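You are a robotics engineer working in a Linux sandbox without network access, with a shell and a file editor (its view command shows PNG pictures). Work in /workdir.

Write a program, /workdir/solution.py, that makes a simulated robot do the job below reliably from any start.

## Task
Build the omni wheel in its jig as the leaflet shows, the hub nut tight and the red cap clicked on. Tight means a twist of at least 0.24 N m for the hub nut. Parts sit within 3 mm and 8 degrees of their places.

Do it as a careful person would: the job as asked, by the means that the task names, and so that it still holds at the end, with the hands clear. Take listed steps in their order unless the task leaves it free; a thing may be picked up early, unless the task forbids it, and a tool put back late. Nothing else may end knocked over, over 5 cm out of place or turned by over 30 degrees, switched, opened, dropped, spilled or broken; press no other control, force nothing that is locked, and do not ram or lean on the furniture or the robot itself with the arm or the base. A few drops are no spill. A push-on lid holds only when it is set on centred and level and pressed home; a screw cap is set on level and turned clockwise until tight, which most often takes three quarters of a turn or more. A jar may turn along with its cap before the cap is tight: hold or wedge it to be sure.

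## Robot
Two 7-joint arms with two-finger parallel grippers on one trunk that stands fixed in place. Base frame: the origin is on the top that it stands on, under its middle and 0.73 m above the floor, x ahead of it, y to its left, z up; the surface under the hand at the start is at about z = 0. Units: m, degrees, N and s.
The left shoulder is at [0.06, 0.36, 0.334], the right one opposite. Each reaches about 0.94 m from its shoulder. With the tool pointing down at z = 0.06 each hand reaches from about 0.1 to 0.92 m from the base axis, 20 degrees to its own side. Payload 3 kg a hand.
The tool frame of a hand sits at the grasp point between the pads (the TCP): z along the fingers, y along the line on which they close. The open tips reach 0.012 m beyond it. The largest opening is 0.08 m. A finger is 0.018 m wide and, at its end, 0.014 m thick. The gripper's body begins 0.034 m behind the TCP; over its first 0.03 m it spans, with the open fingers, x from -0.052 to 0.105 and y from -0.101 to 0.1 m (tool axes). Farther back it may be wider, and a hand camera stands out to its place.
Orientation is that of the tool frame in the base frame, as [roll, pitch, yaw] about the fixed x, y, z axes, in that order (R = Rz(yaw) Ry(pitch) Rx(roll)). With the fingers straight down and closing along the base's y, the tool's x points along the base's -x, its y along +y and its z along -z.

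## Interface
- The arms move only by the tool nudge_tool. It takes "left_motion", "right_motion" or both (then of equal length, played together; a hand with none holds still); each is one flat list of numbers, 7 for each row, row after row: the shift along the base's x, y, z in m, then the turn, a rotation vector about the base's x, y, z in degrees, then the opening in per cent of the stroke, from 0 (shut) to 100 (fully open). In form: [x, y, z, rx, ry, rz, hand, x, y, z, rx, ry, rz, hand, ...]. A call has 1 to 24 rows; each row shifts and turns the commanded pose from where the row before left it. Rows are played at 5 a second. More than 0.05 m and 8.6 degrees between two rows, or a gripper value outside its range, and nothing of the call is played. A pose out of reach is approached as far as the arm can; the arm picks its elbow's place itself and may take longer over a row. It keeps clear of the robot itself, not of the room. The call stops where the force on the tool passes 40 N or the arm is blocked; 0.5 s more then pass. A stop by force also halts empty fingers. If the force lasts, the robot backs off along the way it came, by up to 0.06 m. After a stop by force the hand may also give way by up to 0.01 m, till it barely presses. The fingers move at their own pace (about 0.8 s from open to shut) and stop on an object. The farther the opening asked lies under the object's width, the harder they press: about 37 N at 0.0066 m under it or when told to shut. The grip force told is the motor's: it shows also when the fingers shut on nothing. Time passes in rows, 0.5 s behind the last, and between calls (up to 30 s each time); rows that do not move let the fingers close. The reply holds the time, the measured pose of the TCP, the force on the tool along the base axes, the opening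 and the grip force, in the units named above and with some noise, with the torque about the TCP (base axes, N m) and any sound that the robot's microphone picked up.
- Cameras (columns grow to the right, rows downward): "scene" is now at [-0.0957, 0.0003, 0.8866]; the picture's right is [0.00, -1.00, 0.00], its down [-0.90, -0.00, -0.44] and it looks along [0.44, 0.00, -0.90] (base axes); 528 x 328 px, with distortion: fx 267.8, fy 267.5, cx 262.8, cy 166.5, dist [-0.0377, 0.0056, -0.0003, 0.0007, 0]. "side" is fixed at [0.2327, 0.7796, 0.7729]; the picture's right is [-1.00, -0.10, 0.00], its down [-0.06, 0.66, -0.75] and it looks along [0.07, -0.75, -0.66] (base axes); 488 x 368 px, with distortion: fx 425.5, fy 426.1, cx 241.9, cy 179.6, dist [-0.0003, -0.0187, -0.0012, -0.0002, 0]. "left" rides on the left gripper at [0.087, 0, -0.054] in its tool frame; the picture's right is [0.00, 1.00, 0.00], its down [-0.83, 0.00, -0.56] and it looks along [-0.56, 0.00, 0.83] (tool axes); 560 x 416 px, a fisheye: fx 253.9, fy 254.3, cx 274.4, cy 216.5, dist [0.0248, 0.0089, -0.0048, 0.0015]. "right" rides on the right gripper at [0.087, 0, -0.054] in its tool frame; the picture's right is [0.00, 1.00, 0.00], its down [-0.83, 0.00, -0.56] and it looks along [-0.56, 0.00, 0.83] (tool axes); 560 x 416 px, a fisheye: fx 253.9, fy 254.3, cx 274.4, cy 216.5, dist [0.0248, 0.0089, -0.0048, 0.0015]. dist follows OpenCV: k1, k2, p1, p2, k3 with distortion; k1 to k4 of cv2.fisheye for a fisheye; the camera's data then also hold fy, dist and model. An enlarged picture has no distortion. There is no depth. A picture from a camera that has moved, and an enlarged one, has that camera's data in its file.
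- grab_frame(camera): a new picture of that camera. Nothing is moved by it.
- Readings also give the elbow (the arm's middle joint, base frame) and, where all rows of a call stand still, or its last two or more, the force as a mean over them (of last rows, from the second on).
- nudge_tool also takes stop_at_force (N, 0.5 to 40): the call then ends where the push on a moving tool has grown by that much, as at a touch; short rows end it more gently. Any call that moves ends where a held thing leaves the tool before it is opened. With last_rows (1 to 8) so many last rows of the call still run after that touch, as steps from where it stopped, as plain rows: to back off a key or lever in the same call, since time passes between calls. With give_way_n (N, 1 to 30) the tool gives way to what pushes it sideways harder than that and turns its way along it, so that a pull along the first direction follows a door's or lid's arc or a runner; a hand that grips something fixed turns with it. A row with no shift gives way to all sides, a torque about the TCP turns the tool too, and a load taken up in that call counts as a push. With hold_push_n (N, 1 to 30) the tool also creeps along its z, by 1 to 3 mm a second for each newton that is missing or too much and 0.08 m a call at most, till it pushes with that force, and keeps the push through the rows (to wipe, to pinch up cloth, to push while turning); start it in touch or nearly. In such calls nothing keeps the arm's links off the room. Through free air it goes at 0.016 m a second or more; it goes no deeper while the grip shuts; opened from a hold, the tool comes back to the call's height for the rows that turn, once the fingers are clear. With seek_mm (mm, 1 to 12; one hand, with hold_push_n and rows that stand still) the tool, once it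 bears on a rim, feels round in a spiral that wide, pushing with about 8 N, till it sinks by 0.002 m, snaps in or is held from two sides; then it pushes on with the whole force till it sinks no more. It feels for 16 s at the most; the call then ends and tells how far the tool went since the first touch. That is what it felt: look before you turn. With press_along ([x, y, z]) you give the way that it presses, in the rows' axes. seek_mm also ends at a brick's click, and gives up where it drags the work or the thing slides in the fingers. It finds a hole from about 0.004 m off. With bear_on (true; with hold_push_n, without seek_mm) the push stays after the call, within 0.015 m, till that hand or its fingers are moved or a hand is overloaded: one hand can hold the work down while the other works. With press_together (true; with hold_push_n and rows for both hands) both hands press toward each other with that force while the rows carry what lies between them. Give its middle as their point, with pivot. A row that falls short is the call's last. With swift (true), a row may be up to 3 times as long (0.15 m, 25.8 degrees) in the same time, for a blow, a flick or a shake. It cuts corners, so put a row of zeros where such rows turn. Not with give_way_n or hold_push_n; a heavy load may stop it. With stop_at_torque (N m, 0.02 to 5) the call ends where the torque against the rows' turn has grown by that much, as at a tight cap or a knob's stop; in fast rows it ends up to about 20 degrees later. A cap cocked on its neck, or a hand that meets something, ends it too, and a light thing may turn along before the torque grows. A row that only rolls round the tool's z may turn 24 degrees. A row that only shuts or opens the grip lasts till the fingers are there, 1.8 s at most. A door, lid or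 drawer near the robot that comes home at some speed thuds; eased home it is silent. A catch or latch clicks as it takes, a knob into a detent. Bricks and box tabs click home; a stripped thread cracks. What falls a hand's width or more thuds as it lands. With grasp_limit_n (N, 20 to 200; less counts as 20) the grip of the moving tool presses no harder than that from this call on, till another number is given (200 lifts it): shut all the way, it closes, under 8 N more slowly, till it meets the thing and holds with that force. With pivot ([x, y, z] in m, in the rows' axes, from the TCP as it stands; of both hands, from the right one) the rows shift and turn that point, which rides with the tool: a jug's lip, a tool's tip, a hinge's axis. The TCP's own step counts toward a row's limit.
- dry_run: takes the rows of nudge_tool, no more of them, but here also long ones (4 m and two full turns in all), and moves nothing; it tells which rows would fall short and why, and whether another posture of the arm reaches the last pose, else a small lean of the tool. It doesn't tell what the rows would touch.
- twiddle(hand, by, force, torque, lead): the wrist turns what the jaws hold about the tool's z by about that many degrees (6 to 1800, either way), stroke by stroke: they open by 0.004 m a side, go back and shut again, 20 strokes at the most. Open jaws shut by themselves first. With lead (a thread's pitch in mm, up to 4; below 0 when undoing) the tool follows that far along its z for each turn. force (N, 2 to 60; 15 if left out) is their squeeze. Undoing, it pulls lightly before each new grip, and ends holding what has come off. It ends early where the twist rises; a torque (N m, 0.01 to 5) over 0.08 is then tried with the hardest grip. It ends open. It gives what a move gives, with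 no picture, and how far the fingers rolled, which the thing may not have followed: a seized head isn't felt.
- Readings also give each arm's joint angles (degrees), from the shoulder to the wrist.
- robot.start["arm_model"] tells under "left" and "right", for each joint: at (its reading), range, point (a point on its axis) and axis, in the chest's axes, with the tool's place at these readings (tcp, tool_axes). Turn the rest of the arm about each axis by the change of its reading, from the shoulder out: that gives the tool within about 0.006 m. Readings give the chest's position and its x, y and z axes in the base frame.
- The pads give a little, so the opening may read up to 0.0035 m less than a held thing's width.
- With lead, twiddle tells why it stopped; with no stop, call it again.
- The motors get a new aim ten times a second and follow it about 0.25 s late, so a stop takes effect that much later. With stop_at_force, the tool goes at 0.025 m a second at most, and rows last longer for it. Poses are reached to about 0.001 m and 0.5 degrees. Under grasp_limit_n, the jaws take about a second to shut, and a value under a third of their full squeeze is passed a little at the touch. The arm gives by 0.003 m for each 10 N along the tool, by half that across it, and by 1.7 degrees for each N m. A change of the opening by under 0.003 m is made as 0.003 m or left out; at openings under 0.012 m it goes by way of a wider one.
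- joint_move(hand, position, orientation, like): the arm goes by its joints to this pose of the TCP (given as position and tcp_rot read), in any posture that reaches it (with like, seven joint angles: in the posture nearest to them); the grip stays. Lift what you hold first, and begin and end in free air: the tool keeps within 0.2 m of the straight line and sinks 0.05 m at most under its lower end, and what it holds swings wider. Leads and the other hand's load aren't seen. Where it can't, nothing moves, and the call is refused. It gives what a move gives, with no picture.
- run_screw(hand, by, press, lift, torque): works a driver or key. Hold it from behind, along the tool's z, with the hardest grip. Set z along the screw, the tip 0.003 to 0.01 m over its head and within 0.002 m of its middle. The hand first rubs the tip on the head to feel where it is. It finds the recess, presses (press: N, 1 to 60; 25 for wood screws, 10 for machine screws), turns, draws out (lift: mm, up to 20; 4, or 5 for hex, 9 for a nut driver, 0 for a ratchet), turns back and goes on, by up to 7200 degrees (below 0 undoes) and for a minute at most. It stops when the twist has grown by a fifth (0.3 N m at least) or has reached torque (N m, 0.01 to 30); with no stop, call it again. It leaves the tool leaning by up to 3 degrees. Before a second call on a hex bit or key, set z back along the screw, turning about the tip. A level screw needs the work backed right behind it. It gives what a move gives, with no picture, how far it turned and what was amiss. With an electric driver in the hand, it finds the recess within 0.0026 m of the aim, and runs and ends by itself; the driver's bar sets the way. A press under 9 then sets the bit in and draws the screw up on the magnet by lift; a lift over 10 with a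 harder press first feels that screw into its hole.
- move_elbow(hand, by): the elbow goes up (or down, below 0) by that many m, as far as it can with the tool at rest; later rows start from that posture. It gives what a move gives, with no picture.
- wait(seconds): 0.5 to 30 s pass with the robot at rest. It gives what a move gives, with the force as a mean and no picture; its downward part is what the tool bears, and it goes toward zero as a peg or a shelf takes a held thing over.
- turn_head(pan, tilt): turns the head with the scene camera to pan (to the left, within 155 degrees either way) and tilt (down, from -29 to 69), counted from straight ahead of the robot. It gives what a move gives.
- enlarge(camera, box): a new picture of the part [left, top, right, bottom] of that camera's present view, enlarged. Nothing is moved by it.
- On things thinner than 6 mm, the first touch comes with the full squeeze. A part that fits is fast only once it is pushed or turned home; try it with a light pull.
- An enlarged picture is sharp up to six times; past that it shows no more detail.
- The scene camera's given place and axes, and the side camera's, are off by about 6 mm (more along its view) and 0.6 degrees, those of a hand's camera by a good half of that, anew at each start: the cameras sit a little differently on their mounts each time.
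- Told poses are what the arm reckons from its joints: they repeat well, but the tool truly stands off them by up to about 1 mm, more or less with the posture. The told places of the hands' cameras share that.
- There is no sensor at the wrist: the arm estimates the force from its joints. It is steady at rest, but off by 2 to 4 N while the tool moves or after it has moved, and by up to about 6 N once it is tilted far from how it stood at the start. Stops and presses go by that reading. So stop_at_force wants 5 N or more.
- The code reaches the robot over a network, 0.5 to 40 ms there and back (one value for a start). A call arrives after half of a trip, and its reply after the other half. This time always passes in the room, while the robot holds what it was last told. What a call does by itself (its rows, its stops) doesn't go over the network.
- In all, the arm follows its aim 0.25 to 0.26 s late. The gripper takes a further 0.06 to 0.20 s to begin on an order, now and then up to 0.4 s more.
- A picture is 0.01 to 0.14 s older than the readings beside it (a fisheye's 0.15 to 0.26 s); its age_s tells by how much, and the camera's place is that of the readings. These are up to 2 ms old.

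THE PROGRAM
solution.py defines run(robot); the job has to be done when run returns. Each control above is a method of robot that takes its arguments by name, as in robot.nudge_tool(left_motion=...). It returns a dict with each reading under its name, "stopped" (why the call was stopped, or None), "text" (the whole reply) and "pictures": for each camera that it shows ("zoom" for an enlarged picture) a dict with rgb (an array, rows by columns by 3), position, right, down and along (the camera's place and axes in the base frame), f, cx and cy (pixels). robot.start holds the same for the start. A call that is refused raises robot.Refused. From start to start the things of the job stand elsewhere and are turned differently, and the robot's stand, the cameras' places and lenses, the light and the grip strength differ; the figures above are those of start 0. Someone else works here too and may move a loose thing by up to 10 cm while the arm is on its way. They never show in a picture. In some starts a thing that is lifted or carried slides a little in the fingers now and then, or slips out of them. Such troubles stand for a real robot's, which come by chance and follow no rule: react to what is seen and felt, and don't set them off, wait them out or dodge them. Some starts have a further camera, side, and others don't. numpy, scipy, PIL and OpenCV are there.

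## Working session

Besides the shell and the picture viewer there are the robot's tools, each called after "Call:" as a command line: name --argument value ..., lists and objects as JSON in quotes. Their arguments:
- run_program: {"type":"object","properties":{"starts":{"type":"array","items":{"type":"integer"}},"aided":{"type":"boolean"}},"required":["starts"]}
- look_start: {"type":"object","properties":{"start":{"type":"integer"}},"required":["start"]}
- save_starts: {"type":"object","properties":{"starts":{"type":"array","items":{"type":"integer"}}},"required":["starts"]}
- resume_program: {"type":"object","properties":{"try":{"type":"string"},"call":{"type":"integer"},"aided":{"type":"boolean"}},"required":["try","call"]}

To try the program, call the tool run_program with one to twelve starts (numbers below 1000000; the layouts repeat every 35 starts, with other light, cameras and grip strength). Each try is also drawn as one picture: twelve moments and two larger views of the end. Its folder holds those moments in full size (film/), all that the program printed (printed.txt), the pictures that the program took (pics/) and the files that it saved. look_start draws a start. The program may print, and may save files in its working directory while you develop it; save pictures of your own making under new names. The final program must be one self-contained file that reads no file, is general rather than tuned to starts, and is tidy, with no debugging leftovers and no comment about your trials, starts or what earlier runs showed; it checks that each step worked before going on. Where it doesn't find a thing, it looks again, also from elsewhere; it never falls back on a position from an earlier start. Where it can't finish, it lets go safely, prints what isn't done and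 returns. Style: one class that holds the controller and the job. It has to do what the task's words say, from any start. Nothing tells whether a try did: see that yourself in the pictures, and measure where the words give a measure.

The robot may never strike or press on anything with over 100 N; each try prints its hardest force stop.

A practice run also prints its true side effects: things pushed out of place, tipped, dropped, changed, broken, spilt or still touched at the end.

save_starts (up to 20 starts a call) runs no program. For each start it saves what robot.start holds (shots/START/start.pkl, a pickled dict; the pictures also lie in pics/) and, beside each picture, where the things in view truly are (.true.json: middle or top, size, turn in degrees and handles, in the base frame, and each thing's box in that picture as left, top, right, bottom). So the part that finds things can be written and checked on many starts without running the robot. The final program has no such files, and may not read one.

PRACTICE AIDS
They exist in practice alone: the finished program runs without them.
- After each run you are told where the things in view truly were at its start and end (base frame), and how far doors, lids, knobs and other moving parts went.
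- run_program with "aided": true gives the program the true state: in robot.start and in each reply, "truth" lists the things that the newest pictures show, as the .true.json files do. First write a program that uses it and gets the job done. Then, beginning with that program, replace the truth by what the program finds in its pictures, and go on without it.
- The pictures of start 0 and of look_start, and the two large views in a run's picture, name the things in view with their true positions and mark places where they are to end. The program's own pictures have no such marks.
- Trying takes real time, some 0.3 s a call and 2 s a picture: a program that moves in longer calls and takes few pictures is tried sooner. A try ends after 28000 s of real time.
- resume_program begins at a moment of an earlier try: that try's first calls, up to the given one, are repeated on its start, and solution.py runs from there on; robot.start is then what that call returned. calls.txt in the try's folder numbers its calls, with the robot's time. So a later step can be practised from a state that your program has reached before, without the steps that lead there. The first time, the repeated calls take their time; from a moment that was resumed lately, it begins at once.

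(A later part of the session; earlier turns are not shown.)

Call:
run_program --starts '[6,24,34,3,4,11,22,1,8,15,19,30]'

```text
start 6: the program ran to its end; ended at 813 s after 549 calls; force stops 0; side effects: none; picture: runs/019_start6/film.png
truly, at the start (base frame, m): wheel hub middle [0.112, -0.231, 0.046], turned -14.0 degrees; roller carrier middle [0.233, 0.09, 0.008], turned 83.0 degrees; wheel roller middle [0.297, -0.215, 0.02], turned -91.0 degrees; wheel roller middle [0.296, -0.267, 0.02], turned -91.0 degrees; wheel roller middle [0.295, -0.319, 0.02], turned -91.0 degrees; wheel roller middle [0.293, -0.371, 0.02], turned -91.0 degrees; carrier cover middle [0.387, 0.03, 0.01], turned -89.0 degrees; roller carrier middle [0.259, 0.241, 0.008], turned 87.0 degrees; wheel roller middle [0.373, -0.217, 0.02], turned -91.0 degrees; wheel roller middle [0.372, -0.269, 0.02], turned -91.0 degrees; wheel roller middle [0.371, -0.321, 0.02], turned -91.0 degrees; wheel roller middle [0.369, -0.373, 0.02], turned -91.0 degrees; carrier cover middle [0.457, 0.3, 0.01], turned 12.0 degrees; hub nut middle [0.186, -0.349, 0.011], turned -88.0 degrees; hub cap middle [0.438, -0.412, 0.007], turned -4.0 degrees; wheel leaflet middle [0.578, -0.111, 0.133], turned -90.0 degrees
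truly, at the end (base frame, m): wheel hub middle [0.33, -0.1, 0.054], turned 0.0 degrees; roller carrier middle [0.33, -0.1, 0.026], turned 91.0 degrees; wheel roller middle [0.36, -0.13, 0.066], turned -45.0 degrees; wheel roller middle [0.33, -0.141, 0.031], turned -89.0 degrees; wheel roller middle [0.359, -0.07, 0.067], turned -135.0 degrees; wheel roller middle [0.3, -0.07, 0.066], turned -45.0 degrees; carrier cover middle [0.33, -0.1, 0.044], turned -89.0 degrees; roller carrier middle [0.33, -0.1, 0.062], turned 45.0 degrees; wheel roller middle [0.329, -0.057, 0.031], turned -89.0 degrees; wheel roller middle [0.288, -0.1, 0.031], turned -179.0 degrees; wheel roller middle [0.371, -0.099, 0.031], turned 1.0 degrees; wheel roller middle [0.3, -0.13, 0.066], turned -135.0 degrees; carrier cover middle [0.33, -0.1, 0.08], turned -45.0 degrees; hub nut middle [0.33, -0.1, 0.1], turned 15.0 degrees; hub cap middle [0.33, -0.1, 0.11], turned 42.0 degrees
truly, parts that move: second left window handle turns from 0 (shut) to 90 (open) degrees: 0 at the start, 0 to 0 on the way, 0 at the end
The nut bears a twist of 0.43 N m.
The wheel is built.

start 24: the program ran to its end; ended at 386 s after 322 calls; force stops 0; side effects: none; picture: runs/019_start24/film.png
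truly, at the start (base frame, m): wheel hub middle [0.442, -0.131, 0.046], turned -2.0 degrees; roller carrier middle [0.159, 0.067, 0.008], turned 83.0 degrees; wheel roller middle [0.184, -0.188, 0.02], turned -80.0 degrees; wheel roller middle [0.193, -0.24, 0.02], turned -80.0 degrees; wheel roller middle [0.202, -0.291, 0.02], turned -80.0 degrees; wheel roller middle [0.211, -0.342, 0.02], turned -80.0 degrees; carrier cover middle [0.389, 0.169, 0.01], turned 128.0 degrees; roller carrier middle [0.147, 0.228, 0.008], turned -166.0 degrees; wheel roller middle [0.259, -0.175, 0.02], turned -80.0 degrees; wheel roller middle [0.268, -0.227, 0.02], turned -80.0 degrees; wheel roller middle [0.277, -0.278, 0.02], turned -80.0 degrees; wheel roller middle [0.285, -0.329, 0.02], turned -80.0 degrees; carrier cover middle [0.442, 0.328, 0.01], turned 138.0 degrees; hub nut middle [0.166, -0.054, 0.011], turned 133.0 degrees; hub cap middle [0.274, -0.1, 0.007], turned -129.0 degrees; wheel leaflet middle [0.615, -0.099, 0.133], turned -82.0 degrees
truly, at the end (base frame, m): wheel hub middle [0.33, 0.0, 0.054], turned 0.0 degrees; roller carrier middle [0.33, 0.001, 0.026], turned 89.0 degrees; wheel roller middle [0.289, 0.0, 0.031], turned -1.0 degrees; wheel roller middle [0.192, -0.24, 0.02], turned -80.0 degrees; wheel roller middle [0.201, -0.291, 0.02], turned -80.0 degrees; wheel roller middle [0.21, -0.342, 0.02], turned -80.0 degrees; carrier cover middle [0.33, 0.0, 0.044], turned 89.0 degrees; roller carrier middle [0.147, 0.228, 0.008], turned -166.0 degrees; wheel roller middle [0.372, 0.0, 0.031], turned -1.0 degrees; wheel roller middle [0.332, 0.042, 0.031], turned -91.0 degrees; wheel roller middle [0.33, -0.041, 0.031], turned 89.0 degrees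; wheel roller middle [0.285, -0.329, 0.02], turned -80.0 degrees; carrier cover middle [0.442, 0.328, 0.01], turned 138.0 degrees; hub nut middle [0.166, -0.054, 0.011], turned 133.0 degrees; hub cap middle [0.274, -0.1, 0.007], turned -129.0 degrees; roller holder middle [0.234, -0.259, 0.011], turned -80.0 degrees
Stopped: the yellow carrier is nowhere to be seen. Not done: yellow carrier, roller 1 of the yellow carrier, roller 2 of the yellow carrier, roller 3 of the yellow carrier, roller 4 of the yellow carrier, yellow cover, nut, cap.

start 34: the program ran to its end; ended at 539 s after 452 calls; force stops 0; side effects: none; picture: runs/019_start34/film.png
truly, at the start (base frame, m): wheel hub middle [0.45, 0.069, 0.046], turned 96.0 degrees; roller carrier middle [0.118, 0.143, 0.008], turned 94.0 degrees; wheel roller middle [0.211, -0.13, 0.02], turned -113.0 degrees; wheel roller middle [0.191, -0.178, 0.02], turned -113.0 degrees; wheel roller middle [0.17, -0.226, 0.02], turned -113.0 degrees; wheel roller middle [0.15, -0.274, 0.02], turned -113.0 degrees; carrier cover middle [0.402, 0.226, 0.01], turned -88.0 degrees; roller carrier middle [0.244, 0.354, 0.008], turned 124.0 degrees; wheel roller middle [0.281, -0.16, 0.02], turned -113.0 degrees; wheel roller middle [0.261, -0.208, 0.02], turned -113.0 degrees; wheel roller middle [0.24, -0.256, 0.02], turned -113.0 degrees; wheel roller middle [0.22, -0.303, 0.02], turned -113.0 degrees; carrier cover middle [0.413, 0.38, 0.01], turned -28.0 degrees; hub nut middle [0.209, 0.106, 0.011], turned 8.0 degrees; hub cap middle [0.357, -0.315, 0.007], turned 83.0 degrees; wheel leaflet middle [0.606, -0.04, 0.133], turned -91.0 degrees
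truly, at the end (base frame, m): wheel hub middle [0.33, 0.0, 0.054], turned 90.0 degrees; roller carrier middle [0.331, 0.0, 0.026], turned 91.0 degrees; wheel roller middle [0.33, 0.042, 0.031], turned -89.0 degrees; wheel roller middle [0.332, -0.042, 0.031], turned -89.0 degrees; wheel roller middle [0.302, -0.03, 0.067], turned -134.0 degrees; wheel roller middle [0.151, -0.274, 0.02], turned -113.0 degrees; carrier cover middle [0.331, 0.0, 0.044], turned -90.0 degrees; roller carrier middle [0.33, 0.0, 0.062], turned 45.0 degrees; wheel roller middle [0.372, 0.001, 0.031], turned 1.0 degrees; wheel roller middle [0.289, 0.0, 0.031], turned -179.0 degrees; wheel roller middle [0.3, 0.029, 0.067], turned -45.0 degrees; wheel roller middle [0.361, -0.029, 0.067], turned 135.0 degrees; carrier cover middle [0.413, 0.38, 0.01], turned -28.0 degrees; hub nut middle [0.209, 0.106, 0.011], turned 8.0 degrees; hub cap middle [0.357, -0.315, 0.007], turned 83.0 degrees; roller holder middle [0.216, -0.218, 0.011], turned -113.0 degrees
Stopped: no hand reaches the part. Not done: roller 4 of the yellow carrier, yellow cover, nut, cap.

start 3: the program ran to its end; ended at 889 s after 634 calls; force stops 0; side effects: none; picture: runs/019_start3/film.png
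truly, at the start (base frame, m): wheel hub middle [0.303, -0.471, 0.046], turned 101.0 degrees; roller carrier middle [0.196, -0.02, 0.008], turned -151.0 degrees; wheel roller middle [0.259, -0.23, 0.02], turned -93.0 degrees; wheel roller middle [0.256, -0.282, 0.02], turned -93.0 degrees; wheel roller middle [0.254, -0.334, 0.02], turned -93.0 degrees; wheel roller middle [0.251, -0.386, 0.02], turned -93.0 degrees; carrier cover middle [0.335, 0.052, 0.01], turned -1.0 degrees; roller carrier middle [0.158, 0.227, 0.008], turned -154.0 degrees; wheel roller middle [0.335, -0.234, 0.02], turned -93.0 degrees; wheel roller middle [0.332, -0.286, 0.02], turned -93.0 degrees; wheel roller middle [0.329, -0.338, 0.02], turned -93.0 degrees; wheel roller middle [0.326, -0.39, 0.02], turned -93.0 degrees; carrier cover middle [0.44, 0.208, 0.01], turned 127.0 degrees; hub nut middle [0.148, -0.24, 0.011], turned 6.0 degrees; hub cap middle [0.451, -0.394, 0.007], turned -10.0 degrees; wheel leaflet middle [0.626, -0.117, 0.133], turned -87.0 degrees
truly, at the end (base frame, m): wheel hub middle [0.33, -0.1, 0.054], turned -1.0 degrees; roller carrier middle [0.33, -0.1, 0.026], turned -91.0 degrees; wheel roller middle [0.329, -0.142, 0.031], turned -91.0 degrees; wheel roller middle [0.33, -0.058, 0.031], turned -90.0 degrees; wheel roller middle [0.3, -0.129, 0.066], turned 44.0 degrees; wheel roller middle [0.359, -0.13, 0.066], turned -46.0 degrees; carrier cover middle [0.33, -0.1, 0.044], turned -1.0 degrees; roller carrier middle [0.33, -0.1, 0.062], turned 134.0 degrees; wheel roller middle [0.288, -0.099, 0.031], turned 179.0 degrees; wheel roller middle [0.371, -0.101, 0.031], turned -1.0 degrees; wheel roller middle [0.36, -0.071, 0.066], turned -136.0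 degrees; wheel roller middle [0.301, -0.07, 0.066], turned -46.0 degrees; carrier cover middle [0.33, -0.1, 0.08], turned 44.0 degrees; hub nut middle [0.33, -0.1, 0.1], turned 9.0 degrees; hub cap middle [0.451, -0.394, 0.007], turned -10.0 degrees; roller holder middle [0.293, -0.309, 0.011], turned -94.0 degrees
truly, parts that move: second left window handle turns from 0 (shut) to 90 (open) degrees: 0 at the start, 0 to 0 on the way, 0 at the end
The nut bears a twist of 0.44 N m.
Stopped: the cap is nowhere to be seen. Not done: cap.

start 4: the program ran to its end; ended at 899 s after 630 calls; force stops 0; side effects: none; picture: runs/019_start4/film.png
truly, at the start (base frame, m): wheel hub middle [0.131, -0.245, 0.046], turned 166.0 degrees; roller carrier middle [0.182, 0.109, 0.008], turned -166.0 degrees; wheel roller middle [0.278, -0.305, 0.02], turned -103.0 degrees; wheel roller middle [0.266, -0.355, 0.02], turned -103.0 degrees; wheel roller middle [0.254, -0.406, 0.02], turned -103.0 degrees; wheel roller middle [0.242, -0.456, 0.02], turned -103.0 degrees; carrier cover middle [0.341, 0.06, 0.01], turned -168.0 degrees; roller carrier middle [0.217, 0.251, 0.008], turned 24.0 degrees; wheel roller middle [0.352, -0.322, 0.02], turned -103.0 degrees; wheel roller middle [0.34, -0.373, 0.02], turned -103.0 degrees; wheel roller middle [0.328, -0.423, 0.02], turned -103.0 degrees; wheel roller middle [0.316, -0.474, 0.02], turned -103.0 degrees; carrier cover middle [0.376, 0.206, 0.01], turned 152.0 degrees; hub nut middle [0.16, -0.155, 0.011], turned -156.0 degrees; hub cap middle [0.415, -0.376, 0.007], turned -91.0 degrees; roller holder middle [0.297, -0.39, 0.011], turned -103.0 degrees
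truly, at the end (base frame, m): wheel hub middle [0.28, -0.15, 0.054], turned -1.0 degrees; roller carrier middle [0.28, -0.15, 0.026], turned 89.0 degrees; wheel roller middle [0.322, -0.15, 0.031], turned -1.0 degrees; wheel roller middle [0.238, -0.149, 0.031], turned 179.0 degrees; wheel roller middle [0.308, -0.18, 0.066], turned 134.0 degrees; wheel roller middle [0.25, -0.179, 0.066], turned 44.0 degrees; carrier cover middle [0.28, -0.15, 0.044], turned 179.0 degrees; roller carrier middle [0.28, -0.15, 0.062], turned -46.0 degrees; wheel roller middle [0.279, -0.192, 0.031], turned -91.0 degrees; wheel roller middle [0.281, -0.108, 0.031], turned 89.0 degrees; wheel roller middle [0.31, -0.121, 0.066], turned -136.0 degrees; wheel roller middle [0.251, -0.12, 0.066], turned 134.0 degrees; carrier cover middle [0.28, -0.15, 0.08], turned 134.0 degrees; hub nut middle [0.28, -0.15, 0.1], turned -163.0 degrees; hub cap middle [0.415, -0.376, 0.007], turned -91.0 degrees; roller holder middle [0.298, -0.39, 0.011], turned -104.0 degrees
The nut bears a twist of 0.41 N m.
Stopped: the cap is nowhere to be seen. Not done: cap.

start 11: the program ran to its end; ended at 878 s after 604 calls; force stops 0; side effects: none; picture: runs/019_start11/film.png
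truly, at the start (base frame, m): wheel hub middle [0.206, -0.063, 0.046], turned -22.0 degrees; roller carrier middle [0.118, 0.114, 0.008], turned -99.0 degrees; wheel roller middle [0.319, 0.051, 0.02], turned -94.0 degrees; wheel roller middle [0.315, -0.001, 0.02], turned -94.0 degrees; wheel roller middle [0.312, -0.053, 0.02], turned -94.0 degrees; wheel roller middle [0.308, -0.104, 0.02], turned -94.0 degrees; carrier cover middle [0.252, 0.329, 0.01], turned -40.0 degrees; roller carrier middle [0.13, 0.482, 0.008], turned 94.0 degrees; wheel roller middle [0.395, 0.046, 0.02], turned -94.0 degrees; wheel roller middle [0.391, -0.006, 0.02], turned -94.0 degrees; wheel roller middle [0.388, -0.058, 0.02], turned -94.0 degrees; wheel roller middle [0.384, -0.109, 0.02], turned -94.0 degrees; carrier cover middle [0.366, 0.589, 0.01], turned 104.0 degrees; hub nut middle [0.144, -0.2, 0.011], turned 7.0 degrees; hub cap middle [0.568, -0.009, 0.007], turned 76.0 degrees; wheel leaflet middle [0.559, 0.261, 0.133], turned -93.0 degrees
truly, at the end (base frame, m): wheel hub middle [0.33, 0.2, 0.054], turned -1.0 degrees; roller carrier middle [0.33, 0.2, 0.026], turned -91.0 degrees; wheel roller middle [0.288, 0.201, 0.031], turned -1.0 degrees; wheel roller middle [0.372, 0.2, 0.031], turned -1.0 degrees; wheel roller middle [0.36, 0.229, 0.066], turned -136.0 degrees; wheel roller middle [0.299, 0.171, 0.066], turned -136.0 degrees; carrier cover middle [0.33, 0.2, 0.044], turned -91.0 degrees; roller carrier middle [0.33, 0.2, 0.062], turned 44.0 degrees; wheel roller middle [0.359, 0.169, 0.066], turned -46.0 degrees; wheel roller middle [0.33, 0.242, 0.031], turned -91.0 degrees; wheel roller middle [0.33, 0.158, 0.031], turned -91.0 degrees; wheel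 roller middle [0.301, 0.23, 0.066], turned -46.0 degrees; carrier cover middle [0.33, 0.2, 0.08], turned 44.0 degrees; hub nut middle [0.33, 0.2, 0.1], turned 27.0 degrees; hub cap middle [0.33, 0.2, 0.11], turned 77.0 degrees
The nut bears a twist of 0.41 N m.
The wheel is built.

start 22: the program ran to its end; ended at 911 s after 613 calls; force stops 0; side effects: none; picture: runs/019_start22/film.png
truly, at the start (base frame, m): wheel hub middle [0.518, -0.457, 0.046], turned 128.0 degrees; roller carrier middle [0.11, -0.162, 0.008], turned -73.0 degrees; wheel roller middle [0.3, -0.28, 0.02], turned -80.0 degrees; wheel roller middle [0.308, -0.331, 0.02], turned -80.0 degrees; wheel roller middle [0.317, -0.383, 0.02], turned -80.0 degrees; wheel roller middle [0.325, -0.434, 0.02], turned -80.0 degrees; carrier cover middle [0.302, 0.063, 0.01], turned -86.0 degrees; roller carrier middle [0.126, 0.172, 0.008], turned 114.0 degrees; wheel roller middle [0.374, -0.268, 0.02], turned -80.0 degrees; wheel roller middle [0.383, -0.319, 0.02], turned -80.0 degrees; wheel roller middle [0.392, -0.37, 0.02], turned -80.0 degrees; wheel roller middle [0.4, -0.421, 0.02], turned -80.0 degrees; carrier cover middle [0.444, 0.19, 0.01], turned -67.0 degrees; hub cap middle [0.228, -0.407, 0.007], turned -141.0 degrees; wheel leaflet middle [0.612, -0.161, 0.133], turned -85.0 degrees; roller holder middle [0.35, -0.351, 0.011], turned -80.0 degrees
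truly, at the end (base frame, m): wheel hub middle [0.33, -0.15, 0.054], turned 179.0 degrees; roller carrier middle [0.33, -0.15, 0.026], turned -91.0 degrees; wheel roller middle [0.372, -0.151, 0.031], turned -1.0 degrees; wheel roller middle [0.301, -0.12, 0.066], turned -46.0 degrees; wheel roller middle [0.3, -0.179, 0.066], turned -136.0 degrees; wheel roller middle [0.359, -0.18, 0.066], turned 134.0 degrees; carrier cover middle [0.33, -0.15, 0.044], turned -91.0 degrees; roller carrier middle [0.33, -0.15, 0.062], turned 44.0 degrees; wheel roller middle [0.33, -0.192, 0.031], turned -91.0 degrees; wheel roller middle [0.289, -0.15, 0.031], turned 179.0 degrees; wheel roller middle [0.36, -0.121, 0.066], turned 44.0 degrees; wheel roller middle [0.331, -0.109, 0.031], turned 89.0 degrees; carrier cover middle [0.33, -0.15, 0.08], turned -136.0 degrees; hub nut middle [0.33, -0.15, 0.1], turned 76.0 degrees; hub cap middle [0.33, -0.15, 0.11], turned 163.0 degrees
The nut bears a twist of 0.57 N m.
The wheel is built.

start 1: the program ran to its end; ended at 809 s after 544 calls; force stops 0; side effects: none; picture: runs/019_start1/film.png
truly, at the start (base frame, m): wheel hub middle [0.447, 0.006, 0.046], turned -115.0 degrees; roller carrier middle [0.148, 0.099, 0.008], turned -43.0 degrees; wheel roller middle [0.246, -0.038, 0.02], turned -93.0 degrees; wheel roller middle [0.244, -0.09, 0.02], turned -93.0 degrees; wheel roller middle [0.241, -0.142, 0.02], turned -93.0 degrees; wheel roller middle [0.239, -0.194, 0.02], turned -93.0 degrees; carrier cover middle [0.387, 0.258, 0.01], turned -55.0 degrees; roller carrier middle [0.207, 0.317, 0.008], turned 136.0 degrees; wheel roller middle [0.322, -0.042, 0.02], turned -93.0 degrees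; wheel roller middle [0.32, -0.094, 0.02], turned -93.0 degrees; wheel roller middle [0.317, -0.146, 0.02], turned -93.0 degrees; wheel roller middle [0.315, -0.198, 0.02], turned -93.0 degrees; carrier cover middle [0.355, 0.457, 0.01], turned 1.0 degrees; hub nut middle [0.094, -0.196, 0.011], turned -52.0 degrees; hub cap middle [0.445, -0.289, 0.007], turned 114.0 degrees; wheel leaflet middle [0.621, 0.148, 0.133], turned -84.0 degrees
truly, at the end (base frame, m): wheel hub middle [0.33, 0.1, 0.054], turned -91.0 degrees; roller carrier middle [0.33, 0.1, 0.026], turned -91.0 degrees; wheel roller middle [0.372, 0.099, 0.031], turned -1.0 degrees; wheel roller middle [0.36, 0.129, 0.066], turned -135.0 degrees; wheel roller middle [0.301, 0.07, 0.066], turned -136.0 degrees; wheel roller middle [0.36, 0.07, 0.066], turned -45.0 degrees; carrier cover middle [0.33, 0.1, 0.044], turned -91.0 degrees; roller carrier middle [0.33, 0.1, 0.062], turned 45.0 degrees; wheel roller middle [0.289, 0.101, 0.031], turned -1.0 degrees; wheel roller middle [0.33, 0.058, 0.031], turned -91.0 degrees; wheel roller middle [0.33, 0.141, 0.031], turned -91.0 degrees; wheel roller middle [0.301, 0.129, 0.066], turned -45.0 degrees; carrier cover middle [0.33, 0.1, 0.08], turned -45.0 degrees; hub nut middle [0.33, 0.1, 0.1], turned -69.0 degrees; hub cap middle [0.33, 0.1, 0.11], turned 160.0 degrees
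The nut bears a twist of 0.58 N m.
The wheel is built.

start 8: the program ran to its end; ended at 812 s after 581 calls; force stops 0; side effects: none; picture: runs/019_start8/film.png
truly, at the start (base frame, m): wheel hub middle [0.138, -0.053, 0.046], turned 13.0 degrees; roller carrier middle [0.186, 0.097, 0.008], turned -174.0 degrees; wheel roller middle [0.275, -0.177, 0.02], turned -113.0 degrees; wheel roller middle [0.255, -0.225, 0.02], turned -113.0 degrees; wheel roller middle [0.234, -0.273, 0.02], turned -113.0 degrees; wheel roller middle [0.214, -0.32, 0.02], turned -113.0 degrees; carrier cover middle [0.374, 0.092, 0.01], turned 140.0 degrees; roller carrier middle [0.04, 0.17, 0.008], turned 24.0 degrees; wheel roller middle [0.345, -0.207, 0.02], turned -113.0 degrees; wheel roller middle [0.325, -0.254, 0.02], turned -113.0 degrees; wheel roller middle [0.304, -0.302, 0.02], turned -113.0 degrees; wheel roller middle [0.284, -0.35, 0.02], turned -113.0 degrees; carrier cover middle [0.271, 0.321, 0.01], turned -128.0 degrees; hub nut middle [0.433, -0.074, 0.011], turned -150.0 degrees; hub cap middle [0.273, -0.504, 0.007], turned -43.0 degrees; wheel leaflet middle [0.59, -0.04, 0.133], turned -90.0 degrees
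truly, at the end (base frame, m): wheel hub middle [0.28, -0.05, 0.054], turned -1.0 degrees; roller carrier middle [0.28, -0.051, 0.026], turned 179.0 degrees; wheel roller middle [0.238, -0.05, 0.031], turned 179.0 degrees; wheel roller middle [0.322, -0.051, 0.031], turned -1.0 degrees; wheel roller middle [0.251, -0.02, 0.066], turned -46.0 degrees; wheel roller middle [0.309, -0.08, 0.066], turned 134.0 degrees; carrier cover middle [0.28, -0.051, 0.044], turned 89.0 degrees; roller carrier middle [0.28, -0.05, 0.062], turned 44.0 degrees; wheel roller middle [0.28, -0.009, 0.031], turned -91.0 degrees; wheel roller middle [0.28, -0.092, 0.031], turned -91.0 degrees; wheel roller middle [0.31, -0.021, 0.066], turned -136.0 degrees; wheel roller middle [0.25, -0.079, 0.066], turned -136.0 degrees; carrier cover middle [0.28, -0.051, 0.08], turned -136.0 degrees; hub nut middle [0.28, -0.05, 0.1], turned -167.0 degrees; hub cap middle [0.28, -0.05, 0.11], turned -102.0 degrees
The nut bears a twist of 0.46 N m.
The wheel is built.

start 15: the program ran to its end; ended at 866 s after 615 calls; force stops 0; side effects: none; picture: runs/019_start15/film.png
truly, at the start (base frame, m): wheel hub middle [0.438, -0.267, 0.046], turned -124.0 degrees; roller carrier middle [0.171, 0.048, 0.008], turned 121.0 degrees; wheel roller middle [0.21, -0.156, 0.02], turned -67.0 degrees; wheel roller middle [0.23, -0.204, 0.02], turned -67.0 degrees; wheel roller middle [0.251, -0.252, 0.02], turned -67.0 degrees; wheel roller middle [0.271, -0.3, 0.02], turned -67.0 degrees; carrier cover middle [0.368, 0.183, 0.01], turned 113.0 degrees; roller carrier middle [0.21, 0.257, 0.008], turned 137.0 degrees; wheel roller middle [0.28, -0.126, 0.02], turned -67.0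 degrees; wheel roller middle [0.3, -0.174, 0.02], turned -67.0 degrees; wheel roller middle [0.321, -0.222, 0.02], turned -67.0 degrees; wheel roller middle [0.341, -0.27, 0.02], turned -67.0 degrees; carrier cover middle [0.515, 0.314, 0.01], turned 102.0 degrees; hub nut middle [0.486, -0.054, 0.011], turned -115.0 degrees; hub cap middle [0.522, -0.263, 0.007], turned 32.0 degrees; wheel leaflet middle [0.642, -0.007, 0.133], turned -93.0 degrees
truly, at the end (base frame, m): wheel hub middle [0.33, 0.0, 0.054], turned -90.0 degrees; roller carrier middle [0.33, 0.0, 0.026], turned 90.0 degrees; wheel roller middle [0.33, 0.042, 0.031], turned -90.0 degrees; wheel roller middle [0.301, -0.03, 0.066], turned -136.0 degrees; wheel roller middle [0.36, -0.029, 0.066], turned -45.0 degrees; wheel roller middle [0.36, 0.03, 0.066], turned 45.0 degrees; carrier cover middle [0.33, 0.0, 0.044], turned 90.0 degrees; roller carrier middle [0.33, 0.0, 0.062], turned 135.0 degrees; wheel roller middle [0.331, -0.041, 0.031], turned 90.0 degrees; wheel roller middle [0.288, 0.0, 0.031], turned -180.0 degrees; wheel roller middle [0.372, 0.001, 0.031], turned 0.0 degrees; wheel roller middle [0.301, 0.03, 0.066], turned -45.0 degrees; carrier cover middle [0.33, 0.0, 0.08], turned 45.0 degrees; hub nut middle [0.33, 0.0, 0.1], turned -158.0 degrees; hub cap middle [0.33, 0.0, 0.11], turned 32.0 degrees
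The nut bears a twist of 0.35 N m.
The wheel is built.

start 19: the program ran to its end; ended at 837 s after 555 calls; force stops 0; side effects: none; picture: runs/019_start19/film.png
truly, at the start (base frame, m): wheel hub middle [0.198, -0.039, 0.046], turned -26.0 degrees; roller carrier middle [0.165, 0.143, 0.008], turned -104.0 degrees; wheel roller middle [0.224, -0.164, 0.02], turned -97.0 degrees; wheel roller middle [0.218, -0.215, 0.02], turned -97.0 degrees; wheel roller middle [0.212, -0.267, 0.02], turned -97.0 degrees; wheel roller middle [0.206, -0.319, 0.02], turned -97.0 degrees; carrier cover middle [0.377, 0.16, 0.01], turned 116.0 degrees; roller carrier middle [0.286, 0.322, 0.008], turned -57.0 degrees; wheel roller middle [0.3, -0.173, 0.02], turned -97.0 degrees; wheel roller middle [0.294, -0.224, 0.02], turned -97.0 degrees; wheel roller middle [0.287, -0.276, 0.02], turned -97.0 degrees; wheel roller middle [0.281, -0.328, 0.02], turned -97.0 degrees; carrier cover middle [0.531, 0.236, 0.01], turned -93.0 degrees; hub nut middle [0.444, -0.296, 0.011], turned 149.0 degrees; hub cap middle [0.284, -0.411, 0.007], turned -173.0 degrees; wheel leaflet middle [0.623, -0.101, 0.133], turned -96.0 degrees
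truly, at the end (base frame, m): wheel hub middle [0.33, -0.05, 0.054], turned -1.0 degrees; roller carrier middle [0.33, -0.05, 0.026], turned -91.0 degrees; wheel roller middle [0.331, -0.008, 0.031], turned -91.0 degrees; wheel roller middle [0.33, -0.092, 0.031], turned -91.0 degrees; wheel roller middle [0.301, -0.079, 0.066], turned -135.0 degrees; wheel roller middle [0.36, -0.08, 0.066], turned 135.0 degrees; carrier cover middle [0.33, -0.05, 0.044], turned 89.0 degrees; roller carrier middle [0.33, -0.05, 0.062], turned -45.0 degrees; wheel roller middle [0.372, -0.05, 0.031], turned -1.0 degrees; wheel roller middle [0.289, -0.05, 0.031], turned 179.0 degrees; wheel roller middle [0.361, -0.021, 0.066], turned -135.0 degrees; wheel roller middle [0.301, -0.021, 0.066], turned 135.0 degrees; carrier cover middle [0.33, -0.05, 0.08], turned -136.0 degrees; hub nut middle [0.33, -0.05, 0.1], turned 124.0 degrees; hub cap middle [0.33, -0.05, 0.11], turned 98.0 degrees
The nut bears a twist of 0.48 N m.
The wheel is built.

start 30: the program ran to its end; ended at 596 s after 502 calls; force stops 0; side effects: none; picture: runs/019_start30/film.png
truly, at the start (base frame, m): wheel hub middle [0.363, -0.063, 0.046], turned 94.0 degrees; roller carrier middle [0.059, 0.14, 0.008], turned 143.0 degrees; wheel roller middle [0.197, -0.115, 0.02], turned -83.0 degrees; wheel roller middle [0.203, -0.167, 0.02], turned -83.0 degrees; wheel roller middle [0.209, -0.218, 0.02], turned -83.0 degrees; wheel roller middle [0.215, -0.27, 0.02], turned -83.0 degrees; carrier cover middle [0.296, 0.242, 0.01], turned 115.0 degrees; roller carrier middle [0.282, 0.474, 0.008], turned 130.0 degrees; wheel roller middle [0.272, -0.106, 0.02], turned -83.0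 degrees; wheel roller middle [0.278, -0.158, 0.02], turned -83.0 degrees; wheel roller middle [0.284, -0.209, 0.02], turned -83.0 degrees; wheel roller middle [0.29, -0.261, 0.02], turned -83.0 degrees; carrier cover middle [0.467, 0.378, 0.01], turned 123.0 degrees; hub nut middle [0.174, 0.133, 0.011], turned 96.0 degrees; hub cap middle [0.322, -0.35, 0.007], turned -117.0 degrees; wheel leaflet middle [0.567, -0.014, 0.133], turned -98.0 degrees
truly, at the end (base frame, m): wheel hub middle [0.28, 0.05, 0.054], turned 91.0 degrees; roller carrier middle [0.28, 0.05, 0.026], turned 91.0 degrees; wheel roller middle [0.281, 0.009, 0.031], turned 91.0 degrees; wheel roller middle [0.322, 0.05, 0.031], turned 0.0 degrees; wheel roller middle [0.311, 0.021, 0.067], turned -43.0 degrees; wheel roller middle [0.249, 0.079, 0.067], turned 137.0 degrees; carrier cover middle [0.28, 0.05, 0.044], turned 91.0 degrees; roller carrier middle [0.28, 0.05, 0.062], turned -133.0 degrees; wheel roller middle [0.28, 0.092, 0.031], turned -90.0 degrees; wheel roller middle [0.403, 0.361, 0.011], turned 1.0 degrees; wheel roller middle [0.238, 0.05, 0.031], turned -179.0 degrees; wheel roller middle [0.308, 0.081, 0.067], turned -133.0 degrees; carrier cover middle [0.467, 0.378, 0.01], turned 123.0 degrees; hub nut middle [0.174, 0.133, 0.011], turned 96.0 degrees; hub cap middle [0.322, -0.35, 0.007], turned -117.0 degrees
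Stopped: no hand reaches the part. Not done: roller 4 of the yellow carrier, yellow cover, nut, cap.
```

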